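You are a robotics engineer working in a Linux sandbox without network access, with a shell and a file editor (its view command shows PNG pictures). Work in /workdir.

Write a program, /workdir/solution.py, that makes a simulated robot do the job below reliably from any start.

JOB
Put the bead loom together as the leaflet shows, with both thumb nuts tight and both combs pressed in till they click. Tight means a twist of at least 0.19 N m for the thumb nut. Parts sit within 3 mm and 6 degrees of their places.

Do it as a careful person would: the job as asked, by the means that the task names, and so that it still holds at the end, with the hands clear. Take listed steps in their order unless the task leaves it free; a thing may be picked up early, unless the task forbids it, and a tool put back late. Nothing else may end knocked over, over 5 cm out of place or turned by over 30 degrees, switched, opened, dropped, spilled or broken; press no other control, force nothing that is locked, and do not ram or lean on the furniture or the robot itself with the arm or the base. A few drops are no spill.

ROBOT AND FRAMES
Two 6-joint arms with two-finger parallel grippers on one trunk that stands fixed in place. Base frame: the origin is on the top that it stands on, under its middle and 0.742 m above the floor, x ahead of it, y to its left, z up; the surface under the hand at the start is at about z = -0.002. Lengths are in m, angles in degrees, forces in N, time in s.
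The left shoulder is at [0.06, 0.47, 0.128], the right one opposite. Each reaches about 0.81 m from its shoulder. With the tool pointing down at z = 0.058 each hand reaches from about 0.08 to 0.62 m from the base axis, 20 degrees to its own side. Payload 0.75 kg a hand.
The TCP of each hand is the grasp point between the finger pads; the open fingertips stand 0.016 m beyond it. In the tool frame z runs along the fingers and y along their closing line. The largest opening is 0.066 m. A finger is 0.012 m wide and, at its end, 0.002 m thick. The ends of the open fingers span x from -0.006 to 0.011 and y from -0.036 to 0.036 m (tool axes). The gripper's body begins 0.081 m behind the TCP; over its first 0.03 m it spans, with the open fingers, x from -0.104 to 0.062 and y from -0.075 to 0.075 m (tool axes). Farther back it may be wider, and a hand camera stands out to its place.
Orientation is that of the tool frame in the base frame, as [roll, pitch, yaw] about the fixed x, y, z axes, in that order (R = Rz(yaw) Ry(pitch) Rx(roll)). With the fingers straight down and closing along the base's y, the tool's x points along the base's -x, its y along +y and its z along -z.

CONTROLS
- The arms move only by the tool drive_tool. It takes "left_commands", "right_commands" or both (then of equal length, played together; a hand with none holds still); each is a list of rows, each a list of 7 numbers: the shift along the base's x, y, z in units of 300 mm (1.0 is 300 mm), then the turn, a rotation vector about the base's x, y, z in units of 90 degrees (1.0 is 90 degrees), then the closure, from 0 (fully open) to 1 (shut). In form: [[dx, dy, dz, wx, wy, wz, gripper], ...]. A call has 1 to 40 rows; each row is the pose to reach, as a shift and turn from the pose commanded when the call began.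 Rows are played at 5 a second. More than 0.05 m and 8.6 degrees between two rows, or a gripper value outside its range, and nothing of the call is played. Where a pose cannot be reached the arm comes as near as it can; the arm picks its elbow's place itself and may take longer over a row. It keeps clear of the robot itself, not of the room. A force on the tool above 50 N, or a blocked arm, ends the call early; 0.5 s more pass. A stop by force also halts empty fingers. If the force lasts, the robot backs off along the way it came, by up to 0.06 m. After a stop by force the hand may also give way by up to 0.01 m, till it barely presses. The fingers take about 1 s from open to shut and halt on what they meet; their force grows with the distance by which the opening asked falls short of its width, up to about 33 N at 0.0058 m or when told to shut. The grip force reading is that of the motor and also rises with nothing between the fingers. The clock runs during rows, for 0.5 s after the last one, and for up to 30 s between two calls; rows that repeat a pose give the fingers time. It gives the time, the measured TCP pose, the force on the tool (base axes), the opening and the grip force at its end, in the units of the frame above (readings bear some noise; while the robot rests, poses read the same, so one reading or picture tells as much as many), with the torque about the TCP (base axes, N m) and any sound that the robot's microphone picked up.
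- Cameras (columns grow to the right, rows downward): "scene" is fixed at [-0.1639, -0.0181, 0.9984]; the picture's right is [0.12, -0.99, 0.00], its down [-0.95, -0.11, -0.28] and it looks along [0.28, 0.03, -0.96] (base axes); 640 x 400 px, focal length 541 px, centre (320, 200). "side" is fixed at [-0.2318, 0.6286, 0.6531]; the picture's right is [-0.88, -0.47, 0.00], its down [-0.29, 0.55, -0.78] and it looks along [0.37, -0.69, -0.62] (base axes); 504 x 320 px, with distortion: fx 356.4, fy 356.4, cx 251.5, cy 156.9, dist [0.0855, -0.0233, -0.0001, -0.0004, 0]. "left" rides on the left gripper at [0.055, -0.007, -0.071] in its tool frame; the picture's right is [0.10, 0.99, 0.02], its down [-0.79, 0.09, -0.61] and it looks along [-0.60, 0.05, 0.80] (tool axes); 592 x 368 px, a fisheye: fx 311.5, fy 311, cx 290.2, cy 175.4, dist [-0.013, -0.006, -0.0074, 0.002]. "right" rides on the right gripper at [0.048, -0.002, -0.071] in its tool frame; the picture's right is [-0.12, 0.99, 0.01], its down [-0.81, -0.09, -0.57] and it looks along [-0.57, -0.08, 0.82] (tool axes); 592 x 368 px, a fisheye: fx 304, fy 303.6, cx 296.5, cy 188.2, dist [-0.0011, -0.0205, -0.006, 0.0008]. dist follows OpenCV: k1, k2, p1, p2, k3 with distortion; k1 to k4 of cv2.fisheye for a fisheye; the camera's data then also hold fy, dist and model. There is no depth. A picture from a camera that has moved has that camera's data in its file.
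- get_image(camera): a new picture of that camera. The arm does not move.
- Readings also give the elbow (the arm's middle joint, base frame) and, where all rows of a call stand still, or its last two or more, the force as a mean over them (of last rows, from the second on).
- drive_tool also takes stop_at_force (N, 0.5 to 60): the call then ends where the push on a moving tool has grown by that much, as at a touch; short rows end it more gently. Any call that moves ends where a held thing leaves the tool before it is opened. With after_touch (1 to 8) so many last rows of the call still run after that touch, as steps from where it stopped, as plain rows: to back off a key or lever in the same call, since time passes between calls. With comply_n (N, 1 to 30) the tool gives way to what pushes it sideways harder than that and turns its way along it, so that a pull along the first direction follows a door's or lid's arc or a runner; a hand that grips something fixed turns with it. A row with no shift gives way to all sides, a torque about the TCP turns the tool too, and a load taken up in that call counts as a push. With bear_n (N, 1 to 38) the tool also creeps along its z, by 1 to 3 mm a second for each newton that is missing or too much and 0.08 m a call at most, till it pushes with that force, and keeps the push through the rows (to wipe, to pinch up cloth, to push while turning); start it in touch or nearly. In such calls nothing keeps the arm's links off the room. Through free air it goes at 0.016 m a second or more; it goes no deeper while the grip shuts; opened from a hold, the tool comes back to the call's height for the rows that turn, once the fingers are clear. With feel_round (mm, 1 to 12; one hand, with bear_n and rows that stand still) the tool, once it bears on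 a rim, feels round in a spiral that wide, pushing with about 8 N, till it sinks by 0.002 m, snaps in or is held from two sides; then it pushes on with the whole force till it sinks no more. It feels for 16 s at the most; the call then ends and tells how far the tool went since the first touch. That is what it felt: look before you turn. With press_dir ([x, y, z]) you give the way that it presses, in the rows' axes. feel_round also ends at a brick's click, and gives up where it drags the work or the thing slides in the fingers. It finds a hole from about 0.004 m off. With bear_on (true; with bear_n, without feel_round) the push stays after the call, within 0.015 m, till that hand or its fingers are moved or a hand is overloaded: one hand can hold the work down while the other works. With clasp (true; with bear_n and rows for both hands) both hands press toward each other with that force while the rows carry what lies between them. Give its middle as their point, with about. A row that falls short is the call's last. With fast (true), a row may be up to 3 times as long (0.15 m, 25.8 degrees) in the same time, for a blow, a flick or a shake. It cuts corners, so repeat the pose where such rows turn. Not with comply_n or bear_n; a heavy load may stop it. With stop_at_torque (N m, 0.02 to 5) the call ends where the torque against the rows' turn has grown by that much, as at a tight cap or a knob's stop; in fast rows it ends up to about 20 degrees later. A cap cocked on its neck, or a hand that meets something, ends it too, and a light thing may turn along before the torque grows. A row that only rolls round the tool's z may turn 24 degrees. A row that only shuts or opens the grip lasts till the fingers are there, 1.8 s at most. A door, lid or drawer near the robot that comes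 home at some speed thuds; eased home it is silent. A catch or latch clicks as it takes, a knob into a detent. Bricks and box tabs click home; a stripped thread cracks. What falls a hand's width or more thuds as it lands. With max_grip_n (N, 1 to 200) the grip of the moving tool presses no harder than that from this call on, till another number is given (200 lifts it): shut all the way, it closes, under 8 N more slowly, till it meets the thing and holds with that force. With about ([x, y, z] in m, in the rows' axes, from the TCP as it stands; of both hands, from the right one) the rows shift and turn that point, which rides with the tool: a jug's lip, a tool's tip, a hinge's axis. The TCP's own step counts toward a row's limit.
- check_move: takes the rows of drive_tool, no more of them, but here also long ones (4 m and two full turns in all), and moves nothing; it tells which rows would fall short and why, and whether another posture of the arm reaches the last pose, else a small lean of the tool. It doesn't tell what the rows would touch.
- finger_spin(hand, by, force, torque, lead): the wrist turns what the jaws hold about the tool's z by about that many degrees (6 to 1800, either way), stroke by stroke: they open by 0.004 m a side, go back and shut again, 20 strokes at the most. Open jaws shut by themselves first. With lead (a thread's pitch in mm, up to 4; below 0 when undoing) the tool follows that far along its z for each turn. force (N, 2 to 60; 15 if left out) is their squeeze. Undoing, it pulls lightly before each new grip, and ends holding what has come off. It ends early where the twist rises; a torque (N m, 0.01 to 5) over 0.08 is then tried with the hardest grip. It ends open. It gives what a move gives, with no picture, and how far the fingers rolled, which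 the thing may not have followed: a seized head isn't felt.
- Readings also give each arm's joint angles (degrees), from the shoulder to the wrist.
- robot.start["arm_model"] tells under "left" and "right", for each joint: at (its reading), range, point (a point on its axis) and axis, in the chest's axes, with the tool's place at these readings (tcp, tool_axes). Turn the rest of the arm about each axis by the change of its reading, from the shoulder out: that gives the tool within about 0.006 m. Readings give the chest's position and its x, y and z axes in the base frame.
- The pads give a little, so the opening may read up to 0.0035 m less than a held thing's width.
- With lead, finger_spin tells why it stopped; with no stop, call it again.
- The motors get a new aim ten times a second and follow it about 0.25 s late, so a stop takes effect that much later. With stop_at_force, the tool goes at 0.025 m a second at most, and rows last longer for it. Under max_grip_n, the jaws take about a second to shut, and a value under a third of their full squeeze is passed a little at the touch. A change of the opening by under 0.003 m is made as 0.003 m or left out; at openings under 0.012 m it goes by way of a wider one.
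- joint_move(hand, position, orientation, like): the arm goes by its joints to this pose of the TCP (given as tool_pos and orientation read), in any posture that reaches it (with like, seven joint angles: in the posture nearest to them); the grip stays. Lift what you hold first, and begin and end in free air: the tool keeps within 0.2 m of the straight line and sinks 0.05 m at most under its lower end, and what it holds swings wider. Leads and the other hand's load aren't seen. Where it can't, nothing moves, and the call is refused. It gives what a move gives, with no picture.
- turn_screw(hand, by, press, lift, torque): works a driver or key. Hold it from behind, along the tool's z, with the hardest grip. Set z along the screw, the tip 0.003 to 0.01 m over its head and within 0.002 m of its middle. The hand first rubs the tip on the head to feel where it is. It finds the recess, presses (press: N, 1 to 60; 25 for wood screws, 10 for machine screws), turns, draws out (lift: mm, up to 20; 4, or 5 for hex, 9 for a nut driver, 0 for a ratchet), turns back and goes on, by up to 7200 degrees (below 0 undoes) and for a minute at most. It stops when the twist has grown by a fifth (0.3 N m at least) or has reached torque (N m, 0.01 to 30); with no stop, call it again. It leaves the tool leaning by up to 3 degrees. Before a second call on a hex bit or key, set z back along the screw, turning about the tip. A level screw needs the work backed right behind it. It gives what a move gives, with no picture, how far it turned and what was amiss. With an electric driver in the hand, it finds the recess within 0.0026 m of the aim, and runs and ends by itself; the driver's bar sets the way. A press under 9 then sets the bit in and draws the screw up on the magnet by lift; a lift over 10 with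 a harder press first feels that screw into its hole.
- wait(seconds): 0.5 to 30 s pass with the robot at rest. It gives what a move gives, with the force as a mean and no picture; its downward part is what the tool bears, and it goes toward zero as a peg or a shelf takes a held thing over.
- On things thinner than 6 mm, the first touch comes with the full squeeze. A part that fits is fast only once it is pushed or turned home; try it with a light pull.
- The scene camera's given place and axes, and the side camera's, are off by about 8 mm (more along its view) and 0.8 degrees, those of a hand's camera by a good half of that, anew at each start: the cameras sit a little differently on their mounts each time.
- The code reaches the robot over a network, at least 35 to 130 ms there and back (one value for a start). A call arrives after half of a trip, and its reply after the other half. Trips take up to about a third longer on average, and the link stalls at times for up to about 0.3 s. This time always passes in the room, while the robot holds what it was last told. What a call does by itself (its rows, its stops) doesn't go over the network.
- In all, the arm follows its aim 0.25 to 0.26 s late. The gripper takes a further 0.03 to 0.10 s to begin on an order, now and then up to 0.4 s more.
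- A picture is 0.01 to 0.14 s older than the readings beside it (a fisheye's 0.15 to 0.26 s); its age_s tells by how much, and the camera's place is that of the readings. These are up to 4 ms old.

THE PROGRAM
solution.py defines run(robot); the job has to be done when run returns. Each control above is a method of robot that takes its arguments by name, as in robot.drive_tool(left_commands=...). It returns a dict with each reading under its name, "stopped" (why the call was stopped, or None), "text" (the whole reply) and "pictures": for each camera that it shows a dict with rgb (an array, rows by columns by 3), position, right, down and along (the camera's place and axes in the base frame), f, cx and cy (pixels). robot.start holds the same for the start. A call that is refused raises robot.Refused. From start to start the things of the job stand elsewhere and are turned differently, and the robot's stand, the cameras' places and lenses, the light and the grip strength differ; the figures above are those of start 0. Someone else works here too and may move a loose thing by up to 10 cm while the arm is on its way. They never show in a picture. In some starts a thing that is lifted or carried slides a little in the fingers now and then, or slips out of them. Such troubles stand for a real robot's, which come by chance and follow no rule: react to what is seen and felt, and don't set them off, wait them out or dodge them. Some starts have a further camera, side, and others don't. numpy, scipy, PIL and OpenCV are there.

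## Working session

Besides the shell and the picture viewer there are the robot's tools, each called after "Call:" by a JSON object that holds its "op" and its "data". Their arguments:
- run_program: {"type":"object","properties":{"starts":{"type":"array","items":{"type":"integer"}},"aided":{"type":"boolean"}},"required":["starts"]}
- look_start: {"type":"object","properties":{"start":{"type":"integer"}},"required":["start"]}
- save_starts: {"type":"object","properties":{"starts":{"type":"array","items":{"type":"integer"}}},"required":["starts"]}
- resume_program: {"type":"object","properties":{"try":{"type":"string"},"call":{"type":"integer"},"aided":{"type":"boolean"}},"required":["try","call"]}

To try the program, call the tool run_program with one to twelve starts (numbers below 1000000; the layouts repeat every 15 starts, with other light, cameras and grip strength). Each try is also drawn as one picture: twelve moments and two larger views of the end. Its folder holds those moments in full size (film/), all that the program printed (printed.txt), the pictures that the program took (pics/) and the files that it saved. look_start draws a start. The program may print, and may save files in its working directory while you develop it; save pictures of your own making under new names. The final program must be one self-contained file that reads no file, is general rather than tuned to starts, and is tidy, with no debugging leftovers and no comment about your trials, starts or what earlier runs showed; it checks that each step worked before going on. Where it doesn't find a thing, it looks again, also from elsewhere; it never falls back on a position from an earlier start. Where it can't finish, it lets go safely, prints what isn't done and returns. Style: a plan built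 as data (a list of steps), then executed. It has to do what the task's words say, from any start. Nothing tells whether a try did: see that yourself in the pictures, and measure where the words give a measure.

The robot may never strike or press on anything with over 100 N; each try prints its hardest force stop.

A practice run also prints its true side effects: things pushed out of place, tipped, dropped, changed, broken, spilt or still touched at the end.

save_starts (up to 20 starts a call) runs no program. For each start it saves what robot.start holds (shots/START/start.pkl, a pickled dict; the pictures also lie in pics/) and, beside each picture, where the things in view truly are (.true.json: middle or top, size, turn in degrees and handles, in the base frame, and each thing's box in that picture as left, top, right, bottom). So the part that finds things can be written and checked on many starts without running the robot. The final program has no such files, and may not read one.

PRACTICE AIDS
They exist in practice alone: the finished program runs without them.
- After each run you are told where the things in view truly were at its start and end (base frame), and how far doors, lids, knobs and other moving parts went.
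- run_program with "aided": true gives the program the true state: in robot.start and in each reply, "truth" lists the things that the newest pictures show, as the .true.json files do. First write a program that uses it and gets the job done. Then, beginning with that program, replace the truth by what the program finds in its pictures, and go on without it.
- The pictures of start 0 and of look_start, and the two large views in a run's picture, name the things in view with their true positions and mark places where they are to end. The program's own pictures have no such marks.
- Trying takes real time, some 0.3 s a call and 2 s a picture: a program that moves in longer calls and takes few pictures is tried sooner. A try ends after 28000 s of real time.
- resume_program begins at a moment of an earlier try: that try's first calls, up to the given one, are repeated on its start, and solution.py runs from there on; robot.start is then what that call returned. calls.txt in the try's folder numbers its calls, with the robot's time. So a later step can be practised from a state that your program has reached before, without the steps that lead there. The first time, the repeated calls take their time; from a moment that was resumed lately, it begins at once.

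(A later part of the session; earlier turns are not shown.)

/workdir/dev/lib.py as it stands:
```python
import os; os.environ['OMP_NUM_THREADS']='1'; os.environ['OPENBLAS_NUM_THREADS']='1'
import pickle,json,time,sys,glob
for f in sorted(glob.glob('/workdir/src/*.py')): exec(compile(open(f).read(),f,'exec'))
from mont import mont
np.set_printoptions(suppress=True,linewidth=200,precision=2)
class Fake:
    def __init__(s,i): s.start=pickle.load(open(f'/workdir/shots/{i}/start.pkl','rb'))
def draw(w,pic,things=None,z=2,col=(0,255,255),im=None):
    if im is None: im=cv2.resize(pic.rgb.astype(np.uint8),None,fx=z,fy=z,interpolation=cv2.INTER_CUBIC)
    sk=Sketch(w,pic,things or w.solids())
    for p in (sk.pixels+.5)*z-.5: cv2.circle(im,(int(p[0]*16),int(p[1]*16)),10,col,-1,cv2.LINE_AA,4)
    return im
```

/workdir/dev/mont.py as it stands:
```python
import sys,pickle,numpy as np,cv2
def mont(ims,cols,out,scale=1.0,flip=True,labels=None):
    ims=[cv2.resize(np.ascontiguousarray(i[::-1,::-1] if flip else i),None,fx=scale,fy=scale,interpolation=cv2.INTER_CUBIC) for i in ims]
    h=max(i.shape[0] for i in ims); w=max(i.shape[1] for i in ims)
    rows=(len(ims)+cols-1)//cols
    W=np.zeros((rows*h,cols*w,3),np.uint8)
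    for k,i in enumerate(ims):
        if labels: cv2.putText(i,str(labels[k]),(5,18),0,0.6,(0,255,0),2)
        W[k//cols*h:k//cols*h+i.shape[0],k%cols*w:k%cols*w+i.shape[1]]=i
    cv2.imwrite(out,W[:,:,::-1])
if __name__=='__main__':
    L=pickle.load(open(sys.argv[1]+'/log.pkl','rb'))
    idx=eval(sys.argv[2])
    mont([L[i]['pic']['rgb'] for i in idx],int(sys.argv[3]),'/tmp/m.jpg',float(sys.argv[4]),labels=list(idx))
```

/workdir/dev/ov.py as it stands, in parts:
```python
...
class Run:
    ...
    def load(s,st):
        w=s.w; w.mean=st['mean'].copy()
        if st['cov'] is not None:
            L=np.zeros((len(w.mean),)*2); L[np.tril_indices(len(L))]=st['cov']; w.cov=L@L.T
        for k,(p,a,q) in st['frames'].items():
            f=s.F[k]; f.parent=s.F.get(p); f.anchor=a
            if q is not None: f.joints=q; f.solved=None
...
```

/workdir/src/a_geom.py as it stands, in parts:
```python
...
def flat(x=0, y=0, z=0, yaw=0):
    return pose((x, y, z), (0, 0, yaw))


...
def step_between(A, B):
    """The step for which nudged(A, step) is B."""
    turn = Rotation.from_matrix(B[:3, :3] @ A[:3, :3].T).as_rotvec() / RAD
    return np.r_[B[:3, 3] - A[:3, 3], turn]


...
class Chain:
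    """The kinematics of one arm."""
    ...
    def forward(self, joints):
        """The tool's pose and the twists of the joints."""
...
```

```bash
cd /workdir && python3 dev/br.py 010_start0 "^83 " "^125 " vsa | cut -c1-170
```

```text
83:15 (139.4,-34.2,54.3) F(1,4,15) M-0.02 w25.8  | short [0.7 -1.5 16.0] 0.0 | P20 | 
85:6 (140.1,-43.1,54.9) F(1,3,2) M0.01 w25.8  | short [1.0 1.6 10.4] 0.8 | 
86:1 (140.7,-41.0,60.9) F(0,-0,-7) M-0.02 w25.8  | 
87:3 (141.3,-40.4,57.7) F(1,8,0) M0.02 w25.8  | short [-0.2 -1.1 -1.4] 1.4 | P21 | hover [0.0 1.4 15.1 0.1 -0.2 0.1] | 
89:2 (141.7,-42.5,56.8) F(1,4,-1) M0.01 w25.8  | short [-0.4 0.8 0.9] 2.3 | 
90:2 (141.5,-42.3,56.8) F(1,5,-1) M-0.02 w25.8  | short [-0.2 0.7 -0.0] 3.2 | 
91:2 (141.6,-40.9,55.6) F(1,9,-0) M-0.03 w25.8  | short [-0.3 -0.6 1.2] 4.2 | 
92:2 (141.5,-41.3,55.6) F(2,6,-2) M-0.03 w25.8  | short [-0.3 -0.4 0.0] 5.1 | trimmed [0.2 0.3 13.0 0.2 -0.1 0.1] | 
93:5 (141.6,-41.8,49.5) F(0,-0,9) M-0.02 w25.8  | touch [0.3 -0.2 6.9 0.1 0.0 -0.1] | 
94:10 bear_n=4 (141.5,-41.8,49.4) F(-1,-2,7) M0.01 w25.8  | P22 | borne [0.2 -0.2 6.8 -0.8 -0.0 0.1] | 
96:1 (141.8,-42.0,49.4) F(-1,-2,-1) M0.02 w34.6  | 
97:5 (142.2,-40.8,73.8) F(-1,0,-6) M0.02 w34.6  | short [-0.5 -1.0 5.5] 3.8 | 
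98:3 (142.7,-39.3,85.1) F(0,0,-6) M-0.02 w65.7  | short [-0.5 -1.5 3.7] 3.9 | P23 | seated [0.2 0.3 5.6 0.4 -0.7 0.1] | 
100:4 (141.7,-41.3,61.0) F(1,-1,4) M-0.03 w34.6  | short [-1.1 0.7 1.1] 3.9 | 
101:5 (141.7,-40.9,47.7) F(0,1,4) M0.02 w34.6  | short [-1.1 0.3 0.4] 4.2 | 
sweep 40 | 
102:3 fast=True (137.1,-43.9,45.2) F(-1,-5,1) M0.03 w34.6  | short [0.5 2.5 3.4] 4.8 | at [0.5 2.5 3.4 0.9 -1.3 0.3] | 
103:1 max_grip_n=10 (137.7,-43.6,45.3) F(0,-4,4) M-0.01 w26.2  | 
104:13 stop_at_torque=0.12 (140.9,-41.5,44.6) F(0,4,6) M0.03 w26.2  | 
105:1 (141.1,-41.7,44.6) F(-0,-3,-1) M0.0 w35.3  | 
106:5 fast=True (139.0,-42.0,44.8) F(-2,-9,0) M-0.03 w35.3  | short [-1.7 1.3 4.3] 4.7 | at [-1.7 1.3 4.3 0.8 -0.4 0.2] | 
107:1 max_grip_n=10 (138.6,-42.1,45.1) F(-1,-4,3) M0.03 w26.6  | 
108:13 stop_at_torque=0.12 (140.6,-41.7,43.1) F(-1,5,6) M0.0 w26.6  | 
109:1 (140.9,-41.8,43.1) F(1,-2,-2) M0.0 w34.6  | 
110:5 fast=True (139.4,-42.1,43.4) F(-2,-9,-0) M-0.01 w34.6  | short [-2.1 1.4 5.7] 4.8 | at [-2.1 1.4 5.7 0.9 -0.3 0.4] | 
111:1 max_grip_n=10 (139.4,-42.7,43.9) F(-1,-4,1) M-0.01 w26.2  | 
112:13 stop_at_torque=0.12 (141.1,-40.4,41.2) F(-1,7,3) M0.0 w24.7  | 
113:1 (141.3,-40.6,41.2) F(0,-3,-1) M0.01 w35.0  | 
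114:5 fast=True (138.3,-39.5,44.3) F(-3,-10,0) M0.0 w35.0  | short [-1.0 -1.2 4.8] 5.0 | at [-1.0 -1.2 4.8 0.4 -0.3 0.2] | 
115:1 max_grip_n=10 (138.5,-39.4,44.4) F(-1,-1,3) M0.0 w26.2  | 
116:13 stop_at_torque=0.12 (141.8,-39.4,42.9) F(0,7,3) M-0.03 w26.2  | 
117:1 (142.1,-39.7,42.9) F(-1,-2,-0) M0.01 w35.3  | 
118:5 fast=True (139.2,-41.0,43.5) F(-2,-7,-0) M-0.01 w35.3  | short [-1.9 0.3 5.6] 4.9 | at [-1.9 0.3 5.6 0.6 -0.0 0.5] | 
119:1 max_grip_n=10 (139.3,-41.4,44.1) F(-1,-2,3) M0.02 w26.2  | 
120:13 stop_at_torque=0.12 (141.3,-39.7,42.3) F(-0,6,6) M-0.05 w26.2  | 
121:1 (141.6,-39.9,42.3) F(-1,-2,-1) M0.02 w35.3  | 
122:5 fast=True (139.4,-40.7,43.8) F(-1,-4,1) M-0.01 w35.3  | short [-2.1 -0.0 5.3] 5.0 | at [-2.1 -0.0 5.3 0.5 -0.3 0.1] | 
123:1 max_grip_n=10 (139.0,-40.5,43.8) F(-2,-6,2) M0.0 w26.6  | 
124:13 stop_at_torque=0.12 (141.4,-39.2,42.1) F(0,7,6) M0.01 w26.6 
```

```bash
cd /workdir && python3 - <<'E'
import pickle,numpy as np
np.set_printoptions(suppress=True,precision=1,linewidth=200)
for r,side,n in (('010_start7','left',60),('010_start7','right',64),('010_start0','left',52)):
    J=pickle.load(open(f'runs/{r}/joints.pkl','rb'))
    print(r,side)
    for j in J:
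        if j[1]==side and j[0]<n and not j[2].get('wrist'): print(j[0],j[4][1:3],'lag',j[5]-j[6]-j[4],'w',j[6][1:3],'STOP' if j[7] else '', '' if j[2].get('free',True) else 'nf')
E
grep -n "bear_n" runs/010_start7/trace.txt | head -4 | cut -c1-60
```

```text
010_start7 left
3 [-33.  126.3] lag [ 0.6  1.   0.6 -0.1 -0.9  0.2] w [-0.8  0.5]  
33 [-17.9 131.3] lag [ 1.1  0.   0.4 -1.1 -1.1  1.6] w [0.8 0.5]  
35 [-20.2 137.8] lag [ 1.1  1.   0.3 -0.9 -1.4  1.7] w [-0.8  0.5]  
37 [-23.8 141.5] lag [ 1.3  2.4  0.8 -0.9 -1.5  1.4] w [-0.8  0.5]  
39 [-24.  141.6] lag [ 1.2  1.4  0.5 -0.8 -1.2  1.5] w [0. 0.] STOP 
40 [-24.  141.7] lag [ 1.2  1.4  0.5 -0.8 -1.2  1.5] w [0. 0.] STOP 
41 [-24.1 141.8] lag [ 1.2  1.4  0.5 -0.8 -1.2  1.5] w [0. 0.] STOP 
42 [-24.2 141.8] lag [ 1.2  1.4  0.5 -0.8 -1.2  1.5] w [0. 0.] STOP 
46 [-28.7 132.1] lag [ 1.4  0.8  0.8 -0.9 -1.   1.6] w [-0.8 -0.5]  
48 [-18.1 122.6] lag [ 0.4 -0.   0.9 -0.1 -0.7  0.5] w [ 0.8 -0.5]  
010_start7 right
1 [-19.7 117.3] lag [ 0.9  0.8  0.1 -1.1 -1.1  0.9] w [-0.8  0.5]  
6 [ -4.8 118.1] lag [ 0.6  0.1  0.6 -0.9 -2.1  0.9] w [0.8 0.5]  
8 [ -2.7 121.7] lag [ 0.8  0.2  0.5 -1.3 -2.2  1.4] w [0.8 0.5]  
10 [ -1.9 122.8] lag [ 0.5  0.4  0.4 -1.2 -2.2  1.2] w [0.8 0.5]  
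11 [ -0.5 124.1] lag [ 0.9  0.4  0.2 -1.4 -2.   1.8] w [0.8 0.5]  
15 [ -1.8 122.6] lag [ 0.9  0.2  0.4 -1.3 -2.   1.7] w [-0.8 -0.5]  nf
16 [ -3.  121.3] lag [ 0.9  0.3  0.4 -1.2 -2.   1.2] w [-0.8 -0.5]  
18 [13.8 97.6] lag [-0.4  0.3 -0.6  0.7 -0.3 -0.5] w [ 0.8 -0.5]  
20 [14.  97.5] lag [-0.4  0.5 -1.   0.6  0.  -0.6] w [0.8 0.5]  
21 [14.6 98.1] lag [-0.5  0.6 -1.   0.8  0.  -1. ] w [0.8 0.5]  
23 [15.2 98.9] lag [-0.5  0.6 -1.2  0.6  0.2 -0.8] w [0.8 0.5]  nf
24 [ 15.7 100.5] lag [-0.3  1.  -1.   0.6 -0.  -0.7] w [0.8 0.5]  nf
28 [13.8 97.6] lag [-0.5  0.2 -0.7  0.7 -0.  -0.7] w [-0.8 -0.5]  
29 [13.  95.9] lag [-0.3  0.1 -0.7  0.5  0.  -0.5] w [-0.8 -0.5]  
31 [-19.  121.8] lag [ 0.5  1.1 -0.2 -1.  -0.8  0.5] w [-0.8  0.4]  
50 [-30.2 130.3] lag [ 0.3  0.9 -0.3 -0.6 -0.6  0.2] w [0. 0.] STOP 
52 [-24.  148.9] lag [ 0.4  1.2 -0.2 -0.7 -1.2  0.5] w [0.8 0.5]  
54 [-22.1 150.6] lag [ 0.2  1.4 -0.3 -0.6 -1.1  0.4] w [0.8 0.5]  
55 [-19.8 151.8] lag [ 0.4  1.4 -0.4 -1.1 -1.   0.7] w [0.8 0.5]  
57 [-23.3 150.3] lag [ 0.5  2.1 -0.3 -0.9 -1.1  1. ] w [-0.8 -0.5]  nf
58 [-25.4 148.5] lag [ 0.1  1.5 -0.  -0.5 -1.   0.1] w [-0.8 -0.5]  
60 [26.1 87.6] lag [ 0.1  0.3 -1.7 -0.9  0.9  0.3] w [0.8 0.5]  
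62 [24.9 88. ] lag [ 0.1 -0.1 -1.  -0.6  0.2  0.1] w [0.8 0.5]  
63 [25.1 89.1] lag [ 0.1  0.1 -1.2 -0.7  0.4  0. ] w [0.8 0.5]  
010_start0 left
3 [-28.9 124.2] lag [ 0.9  0.9  0.3 -0.3 -0.8  0.7] w [-0.8  0.5]  
39 [-12.  124.9] lag [ 0.9 -0.3  0.8 -0.4 -1.8  0.7] w [0.8 0.5]  
41 [-10.3 128.6] lag [ 0.9 -0.3  0.9 -0.6 -2.   1. ] w [0.8 0.5]  
43 [ -9.6 130.2] lag [ 0.7 -0.1  0.6 -0.4 -1.7  0.5] w [0.8 0.5]  
44 [ -8.4 131.7] lag [ 1.   0.1  0.3 -0.8 -1.6  1.2] w [0.8 0.5]  
47 [-10.5 130.4] lag [ 0.8  0.3  0.4 -0.5 -1.5  0.4] w [-0.8 -0.5]  nf
48 [-11.9 129. ] lag [ 0.9  0.   0.6 -0.5 -1.5  0.7] w [-0.8 -0.5]  
50 [  7.3 105.4] lag [ 0.1 -0.  -0.6  0.2 -0.1 -0.2] w [0.8 0.5]  
68:25  right=10 bear_n=8 t=37.2 p=[0.1362, -0.0698, 0.0686] 
183:68  right=10 bear_n=4 t=99.0 p=[0.1476, -0.0226, 0.046] 
743:268  right=5 bear_n=4 feel_round=3 t=425.4 p=[0.1389, -0
751:271  right=10 bear_n=15 t=429.3 p=[0.1389, -0.0538, 0.09
```

```bash
cd /workdir/dev && python3 - <<'E'
from lib import *
np.set_printoptions(precision=1)
for r,side,n in (('010_start7','left',60),('010_start7','right',68),('010_start0','left',62)):
    J=pickle.load(open(f'../runs/{r}/joints.pkl','rb')); st=pickle.load(open(f'../runs/{r}/snap.pkl','rb'))[0]; C=Chain(st,side)
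    print(r,side,st[side+'_orientation'])
    for j in J:
        if j[1]==side and j[0]<n and j[0] not in (40,41,42):
            e=step_between(C.forward(j[4])[0],C.forward(j[5]-j[6])[0]); R=flat(yaw=j[4][0])[:3,:3]
            print(j[0],'dq',np.round(j[4]-j[3]).astype(int),'e',e[:3]@R,e[3:]@R,'STOP' if j[7] else '', '' if j[2].get('free',True) else 'nf','W' if j[2].get('wrist') else '')
E
```

```text
010_start7 left [179.4, -0.6, 180.0]
3 dq [ 24 -47  52   0  -7 -12] e [-2.4 -0.3 -6.7] [ 0.5 -0.6 -0.4]   
33 dq [ -9  15   5   4 -18 -49] e [-1.4 -0.8 -2.2] [-1.  -0.7  0.1]   
35 dq [ 6 -2  6 -1 -5  7] e [-2.4 -0.8 -5.5] [-0.5 -0.7  0.2]   
37 dq [ 5 -4  4  0 -2  5] e [ -0.2   2.6 -12.1] [ 0.6 -1.8 -0.3]   
38 dq [ 0  0  0  0  0 -1] e [  0.3   4.1 -11.8] [ 1.2 -2.1  0.2]   W
39 dq [1 0 0 0 0 0] e [-0.8  1.6 -7.6] [ 0.1 -1.1  0.1] STOP  
43 dq [ 0  0  0 -1  1  1] e [-0.3  1.8 -7.6] [ 0.1 -1.2 -0. ]   W
46 dq [  0  -4 -10   0  14   0] e [-1.3  1.8 -6.9] [-0.2 -1.  -0.1]   
48 dq [-14  11 -10   0   1  23] e [-0.6  2.2 -4.4] [ 0.1 -0.1  0.1]   
010_start7 right [-179.3, -0.3, -179.9]
1 dq [ -2 -38  59   1 -22 -53] e [ 4.3  0.6 -4. ] [-1.  -0.3  0.1]   
6 dq [  0  15   1  -3 -13 -43] e [ 3.9  0.3 -3.5] [-0.8 -1.4  0.2]   
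8 dq [ 0  2  4  0 -7  0] e [ 4.6  0.2 -3.2] [-1.1 -1.5  0.1]   
10 dq [ 0  1  1  0 -2  1] e [ 5.3 -0.5 -3.7] [-1.  -1.5  0. ]   
11 dq [ 0  1  1  0 -3 -1] e [ 5.5  1.3 -2.8] [-1.1 -1.5 -0. ]   
12 dq [ 0  0  0  1 -1  0] e [ 5.3  0.5 -2.1] [-1.3 -1.5  0.4]   W
13 dq [0 0 0 0 0 0] e [ 5.8  1.1 -1.9] [-1.1 -1.7  0.3]   W
15 dq [ 0 -1 -1  0  3  0] e [ 4.4  1.  -2.5] [-1.1 -1.5 -0. ]  nf 
16 dq [ 0 -1 -1  0  2  0] e [ 4.4  1.2 -3.4] [-1.  -1.4  0.2]   
18 dq [ 20  17 -24  -3   6 132] e [ 3.9 -0.4  0.9] [ 0.7 -0.6 -0.1]   
20 dq [3 0 0 2 0 2] e [ 5.  -1.3  1.4] [ 0.6 -0.5 -0. ]   
21 dq [ 0  1  1  0 -1  0] e [ 4.9 -1.1  0.4] [ 0.8 -0.3  0.2]   
23 dq [ 0  1  1  1 -1  0] e [ 5.6 -1.5  1.4] [ 0.5 -0.4  0.1]  nf 
24 dq [ 0  0  2  0 -3  0] e [ 4.9 -0.1 -2.3] [ 0.6 -0.   0.1]  nf 
28 dq [ 0 -2 -3  0  5  0] e [ 3.8 -1.2  2.3] [ 0.6 -0.6 -0. ]   
29 dq [ 0 -1 -2  0  2  0] e [ 3.2 -0.6  2.4] [ 0.5 -0.5  0.1]   
31 dq [-26 -32  26   3   7 -88] e [ 4.3 -1.2 -3.9] [-1.   0.1  0.2]   
50 dq [ 17 -11   8  -1   4   2] e [ 4.1 -1.1 -1.2] [-0.6 -0.1  0.2] STOP  
52 dq [  5   6  19  -1 -25   0] e [ 4.1 -0.7 -2.8] [-0.6 -0.2  0.4]   
54 dq [ 0  2  2  0 -4  0] e [ 4.  -1.1 -3. ] [-0.5 -0.   0.1]   
55 dq [ 0  2  1  0 -3  0] e [ 4.  -1.5 -2.9] [-0.8 -0.   0.5]   
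57 dq [ 0 -3 -2  0  4  0] e [ 2.9 -0.8 -5.1] [-0.7  0.6  0.1]  nf 
58 dq [ 0 -2 -2  0  3  0] e [ 1.8 -1.1 -4.6] [-0.4  0.5  0.3]   
60 dq [  3  51 -61   1  10  -5] e [ 5.8 -1.7  5.8] [-0.8 -0.5  0.2]   
62 dq [ 1 -1  0 -1  0  1] e [ 5.  -1.1  5.5] [-0.6 -0.9  0.2]   
63 dq [ 0  0  1  0 -2  0] e [ 4.9 -1.9  4.7] [-0.7 -0.6  0.3]   
65 dq [0 0 0 0 0 0] e [ 5.4 -1.2  6.5] [-0.7 -0.7  0.1]   W
66 dq [0 0 0 0 0 0] e [ 6.  -1.1  7. ] [-0.7 -0.9  0.1]   W
67 dq [ 0  0  0  0 -1  0] e [ 4.9 -1.8  3.2] [-0.7 -0.4  0.1]  nf 
010_start0 left [179.5, -0.5, -180.0]
3 dq [ 13 -35  47   0 -14 -23] e [-3.3 -0.7 -4.8] [ 0.1 -0.4 -0.2]   
39 dq [ -3  17   1  -5 -13 -46] e [-3.4 -0.4 -2.5] [-1.3  0.4 -0.5]   
43 dq [ 0  1  2  0 -3  1] e [-3.4 -1.1 -2.1] [-1.2  0.4 -0.6]   
44 dq [ 0  1  2  0 -3 -1] e [-4.2 -2.3 -1.6] [-1.4  0.2 -0.4]   
45 dq [ 0  0  0  0 -1  0] e [-5.5 -2.5 -1.3] [-1.4  0.5 -0.6]   W
47 dq [ 0 -2 -1  0  3  0] e [-3.6 -1.4 -3.2] [-0.9  0.1 -0.8]  nf 
48 dq [ 0 -1 -1  0  3  0] e [-3.4 -0.6 -2.7] [-1.1  0.2 -0.6]   
50 dq [ 15  19 -24  -1   5 101] e [-3.5 -0.8  2.6] [-0.2  0.7 -0.2]   
52 dq [ 3 -1  0  1  1  3] e [-3.1  0.3  3.4] [-0.3  0.8 -0.5]   
53 dq [ 0  0  1  0 -1 -1] e [-3.9  0.8  2.4] [-0.4  0.7 -0.4]   
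55 dq [0 0 0 0 0 0] e [-4.7  1.6  2.4] [-0.1  0.9 -0.4]   W
56 dq [0 0 0 0 0 0] e [-4.5  0.5  3.5] [-0.5  1.  -0.4]   W
57 dq [0 0 0 0 0 0] e [-5.   0.7  5.1] [-0.5  1.4 -0.3]   W
58 dq [0 0 0 0 0 1] e [-5.4  0.2  5.2] [-0.5  1.4 -0.8]   W
59 dq [0 0 0 0 0 0] e [-5.4  0.3  5.2] [-0.5  1.5 -0.5]   W
60 dq [ 0  0  1  0 -1  0] e [-4.1  0.3  2.4] [-0.2  1.1 -0.4]  nf 
61 dq [ 0  1  1  0 -2  0] e [-4.6  0.8 -1.1] [-0.3  0.7 -0.4]  nf 
```

```bash
cd /workdir && python3 dev/br.py 010_start7 "STEP right comb" "STEP right spool" Tf | cut -c1-2500; cd dev; python3 ov.py 010_start7 "[32,37,39,40]"
```

```text
STEP right comb | c | grip 14.3 94.8 [0.0 -0.0 -57.3] [0.0 4.5 26.7] | P25 | fit 0.61 chi 31 s=0.981 base:0.63/137 Rend:0.67/174 Rboard:0.79/160 Rcomb:0.82/65 (0.2s) | P26 | fit 0.72 chi 3 s=0.981 base:0.67/53 Rend:0.62/43 Rboard:0.76/132 Rcomb:0.85/113 (0.1s) | <board 178,-254,7 -85 0> | <spool 266,-289,29 -85 0> | <comb 96,-225,37 5 0> | <board 178,-255,7 -85 0> | <comb 97,-223,51 5 1> | P27 | <comb 97,-223,52 5 1> | fit 0.81 chi 2 s=0.981 base:0.87/31 Rend:0.76/25 Rboard:0.88/129 (0.2s) | fit 0.66 chi 0 s=0.981 Rcomb:0.74/89 (0.2s) | in hand [-0.0 -0.1 0.2 0.1 0.0 -0.0] | <comb 139,-53,93 -114 1> | P28 | fit 0.65 chi 30 s=0.982 base:0.85/118 Rend:0.74/434 Rnut:0.71/77 Rboard:0.72/186 (0.2s) | fit 0.73 chi 1 s=0.982 Rcomb:0.79/144 (0.2s) | <comb 133,-50,96 -114 1> | <comb 133,-51,88 -114 1> | P29 | fit 0.70 chi 3 s=0.982 base:0.78/173 Rend:0.69/404 Rnut:0.73/77 Rboard:0.71/178 (0.2s) | fit 0.75 chi 0 s=0.982 Rcomb:0.81/143 (0.0s) | hover [0.6 -0.5 7.8 -0.0 -0.5 -0.3] | <comb 134,-51,86 -114 1> | <comb 133,-50,86 -114 1> | <comb 133,-51,86 -114 1> | <comb 132,-51,86 -114 1> | trimmed [-0.5 0.1 5.8 0.0 0.0 -0.1] | touch [-0.4 0.2 5.7 0.1 -0.0 -0.1] | 268:bear_n=4 feel_round=3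 F 4.2 STOP5 it sank and bears again, or is held from two sides [sync] ['the right tool went sinc | <comb 132,-51,80 -114 0> | P30 | fit 0.69 chi 3 s=0.982 base:0.76/193 Rend:0.68/411 Rnut:0.69/81 Rboard:0.75/169 (0.2s) | fit 0.65 chi 1 s=0.982 Rcomb:0.71/117 (0.1s) | felt [-0.2 -0.7 -0.1 -0.8 -0.7 0.1] | down [-0.2 -0.7 -0.1 -0.8 -0.7 -0.0] | 271:bear_n=15 F 18.2 | pressed [-0.1 -0.4 -0.1 -0.5 -0.7 -0.1] | 272:bear_n=26 F 30.7 | pressed [0.1 -0.1 -0.1 -0.0 -0.8 -0.1] | 273:bear_n=38 F 42.2 | <base 171,38,22 -114 0> | pressed [0.2 0.3 -0.2 0.7 -0.9 -0.1] | P31 | fit 0.72 chi 2 s=0.982 base:0.74/208 Rend:0.73/397 Rnut:0.71/80 Rboard:0.76/160 (0.3s) | fit 0.68 chi 3 s=0.982 Rcomb:0.75/112 (0.1s) | seen [1.0 -0.2 -1.4 0.3 -2.7 0.3] | P32 | fit 0.67 chi 4 s=0.982 base:0.69/196 Rend:0.75/439 Rnut:0.74/75 Rcomb:0.43/112 Rboard:0.70/201 (0.3s) | seated [-5.0 0.6 -7.8 2.3 2.7 -0.6] | 
STEP right roller | c | grip 17.2 5.8 [0.0 -0.0 -57.3] [0.0 -4.5 11.0] | P33 | fit 0.76 chi 4 s=0.982 Rboard:0.91/150 Rroller:0.71/116 Rspool:0.74/144 (0.2s) | P34 | fit 0.71 chi 2 s=0.982 Rboard:0.86/112 Rroller:0.61/143 Rspool:0.77/156 (0.2s) | <board 179,-255,7 -85 0> | <roller 182,-296,19 -84 0> | <spool 266,-290,29 -85 0> | <board 179,-256,7 -85 0> | <roller 184,-296,35 -84 1> | <roller 184,-298,49 -84 1> | P35 | fit 0.75 chi 2 s=0.982 Rboard:0.92/76 Rspool:0.73/141 (0.1s) | fit 0.72 chi 0 s=0.982 Rroller:0.77/158 (0.1s) | in hand [-0.1 -0.1 -0.8 0.0 -0.3 -0.5] | <roller 120,-96,82 -113 2> | P36 | fit 0.66 chi 6 s=0.982 base:0.84/44 Rend:0.72/297 Rnut:0.65/45 Rcomb:0.52/109 Rboard:0.70/242 (0.3s) | fit 0.76 chi 0 s=0.982 Rroller:0.82/156 (0.1s) | <roller 116,-85,77 -114 1> | <roller 116,-84,70 -113 1> | <roller 116,-84,70 -114 0> | P37 | fit 0.64 chi 3 s=0.982 base:0.77/102 Rend:0.65/301 Rnut:0.60/52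 Rcomb:0.41/78 Rboard:0.72/204 (0.2s) | fit 0.66 chi 1 s=0.982 Rroller:0.70/156 (0.0s) | hover [-1.4 0.3 17.9 -0.1 -0.3 -0.0] | <roller 117,-84,70 -114 0> | trimmed [-1.1 0.3 17.8 -0.1 -0.3 -0.1] | <roller 118,-84,67 -113 8> | <nut 151,-7,32 -5 0> | touch [-0.3 0.1 14.3 0.2 -0.2 0.7] | 309:bear_n=4 feel_round=3 F -1.2 STOP5 it sank and bears again, or is held from two sides [sync] ['the right tool went sinc | <roller 118,-84,59 -115 7> | <comb 133,-51,80 -114 0> | P38 | fit 0.61 chi 10 s=0.982 base:0.78/60 Rend:0.65/338 Rnut:0.54/42 Rcomb:0.21/72 Rboard:0.79/190 (0.2s) | fit 0.47 chi 4 s=0.982 Rroller:0.51/141 (0.1s) | felt [-0.9 0.3 6.2 0.7 0.5 -0.0] | <roller 118,-84,57 -114 7> | down [-0.8 0.6 4.8 1.1 0.4 0.4] | 312:bear_n=10 F 10.5 | <roller 118,-84,56 -114 7> | pressed [-0.9 0.4 4.0 1.1 0.4 0.4] | 313:bear_n=18 F 21.0 | pressed [-0.9 0.6 3.5 1.3 0.3 0.4] | 314:bear_n=28 F 29.8 | pressed [-0.8 0.8 3.5 1.5 0.3 0.4] | P39 | fit 0.59 chi 10 s=0.982 base:0.75/66 Rend:0.60/358 Rnut:0.48/35 Rcomb:0.21/64 Rboard:0.82/181 (0.2s) | fit 0.60 chi 8 s=0.982 base:0.75/66 Rend:0.62/358 Rnut:0.49/35 Rcomb:0.20/64 Rboard:0.82/181 (0.2s) | fit 0.59 chi 9 s=0.982 base:0.75/66 Rend:0.60/358 Rnut:0.48/35 Rcomb:0.22/64 Rboard:0.82/181 (0.2s) | fit 0.58 chi 16 s=0.982 Rroller:0.67/151 (0.1s) | seen [-0.1 0.2 4.2 3.5 5.8 -0.1] | <base 173,42,22 -114 0> | <end 137,-41,46 -114 0> | <roller 119,-80,56 -114 7> | <comb 134,-47,80 -114 0> | <nut 153,-3,32 -5 0> | <roller 119,-81,56 -119 40> | <nut 153,-4,32 -5 0> | 318: F -5.7 ['heard: pop'] | <end 137,-40,46 -114 0> | <roller 119
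```

View /tmp/m.jpg

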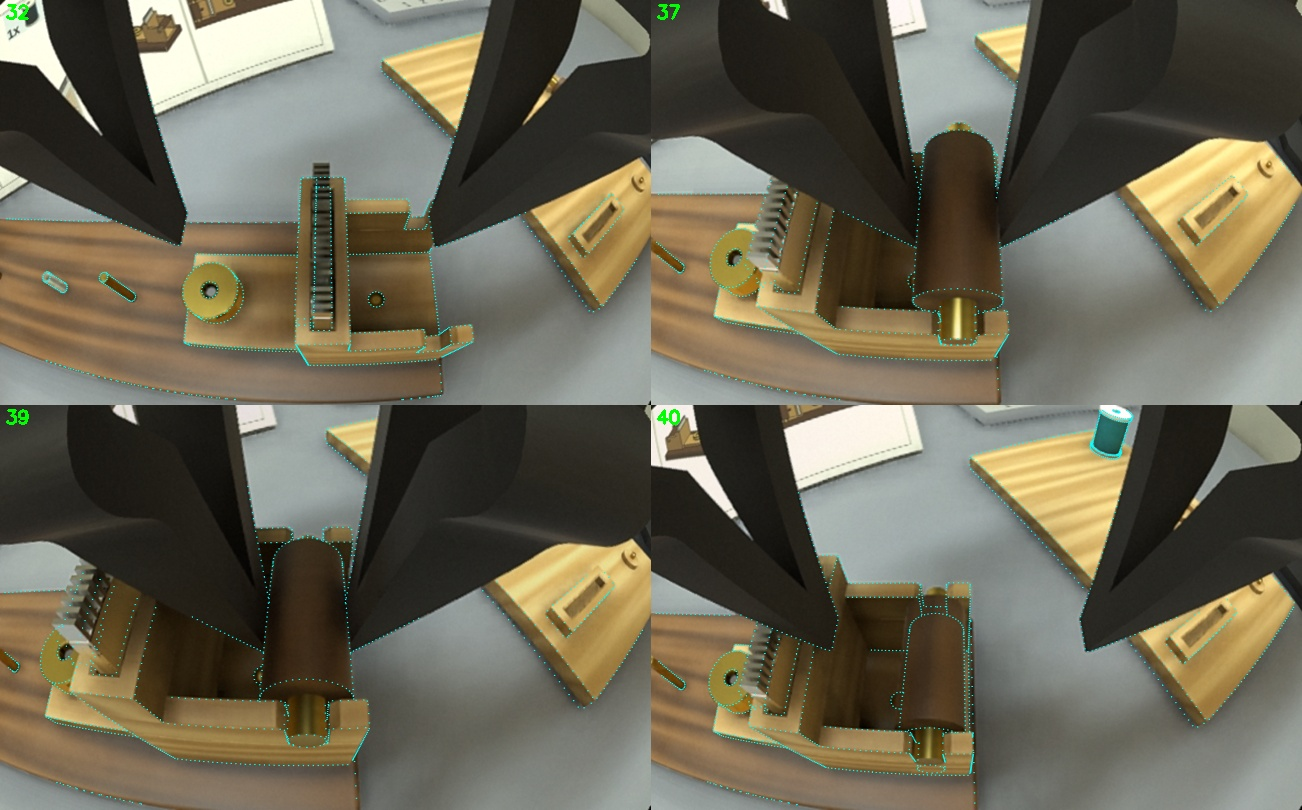

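```bash
cd /workdir && grep -E "# (STEP|hover|trimmed|touch|felt|down|pressed|seen|borne|seated|spun|snug|sweep)|heard" runs/010_start0/trace.txt | sed -E 's/.*(heard: \w+).*/\1/; s/^ *# //; s/ +/ /g; s/\[ /[/; s/(\.[0-9])[0-9]/\1/g' | awk '/^sweep/{printf " sw%s",$2;next} /^spun/{printf " z%s",$4;next} /^STEP/{printf "\n"} {printf "%s %s %s %s | ",$1,$2,$3,$4}'
```

```text
STEP right end  | hover [1.1 -1.8 20.4 | trimmed [0.6 0.2 19.5 | touch [0.9 -1.5 17.6 | felt [-0.4 -0.4 0.6 | down [-0.3 -0.1 0.6 | pressed [-0.3 -0.1 0.6 | seen [-0.4 0.1 -0. | seated [0.3 0.1 0.0 | 
STEP left end  | hover [0.9 0.0 20.2 | trimmed [-0.0 0.4 17.3 | touch [-0.5 0.5 12.6 | down [-0.5 0.7 1.0 | pressed [-0.5 0.7 1.0 | seen [-0.7 -0.4 0.2 | seated [0.7 0.9 1.2 | 
STEP right nut  | hover [0.0 1.3 15.0 | trimmed [0.2 0.3 12.9 | touch [0.3 -0.1 6.8 | borne [0.1 -0.2 6.7 | seated [0.2 0.2 5.5 |  sw40 z5.4 sw40 z3.5 sw28snug [-0.0 -0.1 2.9 | 
STEP left nut  | hover [-0.6 -0.3 12.6 | trimmed [-0.5 -0.1 10.2 | touch [-1.5 0.6 6.6 | borne [-0.0 0.1 5.8 | seated [0.5 0.1 5.9 |  sw40 z5.3 sw40 z4.0 sw28 z3.2 sw28 z1.7 sw28 z0.2 sw28 z0.6 sw28snug [0.4 0.5 0.7 | 
STEP right comb  | hover [1.8 -1.1 7.9 | trimmed [0.0 0.1 6.3 | touch [0.4 -0.1 1.2 | down [0.4 0.3 1.1 | pressed [0.4 0.5 0.9 | pressed [0.5 0.9 0.8 | heard: snap   | pressed [0.7 1.7 -0.5 | seen [-1.3 -0.1 1.3 | seated [-1.4 -2.3 -2.8 | 
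STEP left comb  | hover [1.6 0.9 8.7 | trimmed [-0.2 -0.2 7.7 | touch [-0.1 0.3 2.0 | down [-0.3 0.2 0.2 | pressed [-0.3 -0.0 0.2 | heard: snap   | pressed [-0.0 -0.3 -0.6 | seen [1.3 0.7 -1.6 | seated [-0.9 -1.3 -8.8 | 
STEP right roller  | hover [0.4 0.6 14.9 | trimmed [0.2 0.2 14.8 | touch [0.0 -0.3 8.0 | down [0.2 -0.2 -0.3 | pressed [0.2 -0.0 -0.3 | pressed [0.5 0.9 -0.3 | pressed [0.7 1.4 -0.4 | seen [0.3 0.0 0.5 | heard: pop   | seated [0.3 0.7 -10.1 | 
STEP left roller  | hover [-0.8 0.6 17.0 | trimmed [-0.0 0.3 15.7 | touch [-1.5 0.2 9.6 | down [-1.4 0.1 0.4 | pressed [-1.3 -0.0 0.4 | pressed [-1.4 -0.3 0.5 | pressed [-1.5 -0.7 -0.3 | seen [-0.8 -0.0 0.2 | seated [0.9 3.8 0.9 | 
STEP right spool  | hover [-0.1 0.0 34.9 | trimmed [-0.1 0.0 34.9 | touch [-0.0 -0.3 26.4 | down [-0.1 0.3 0.3 | seen [-0.7 0.2 0.7 | seated [0.0 0.8 0.5 | 
```

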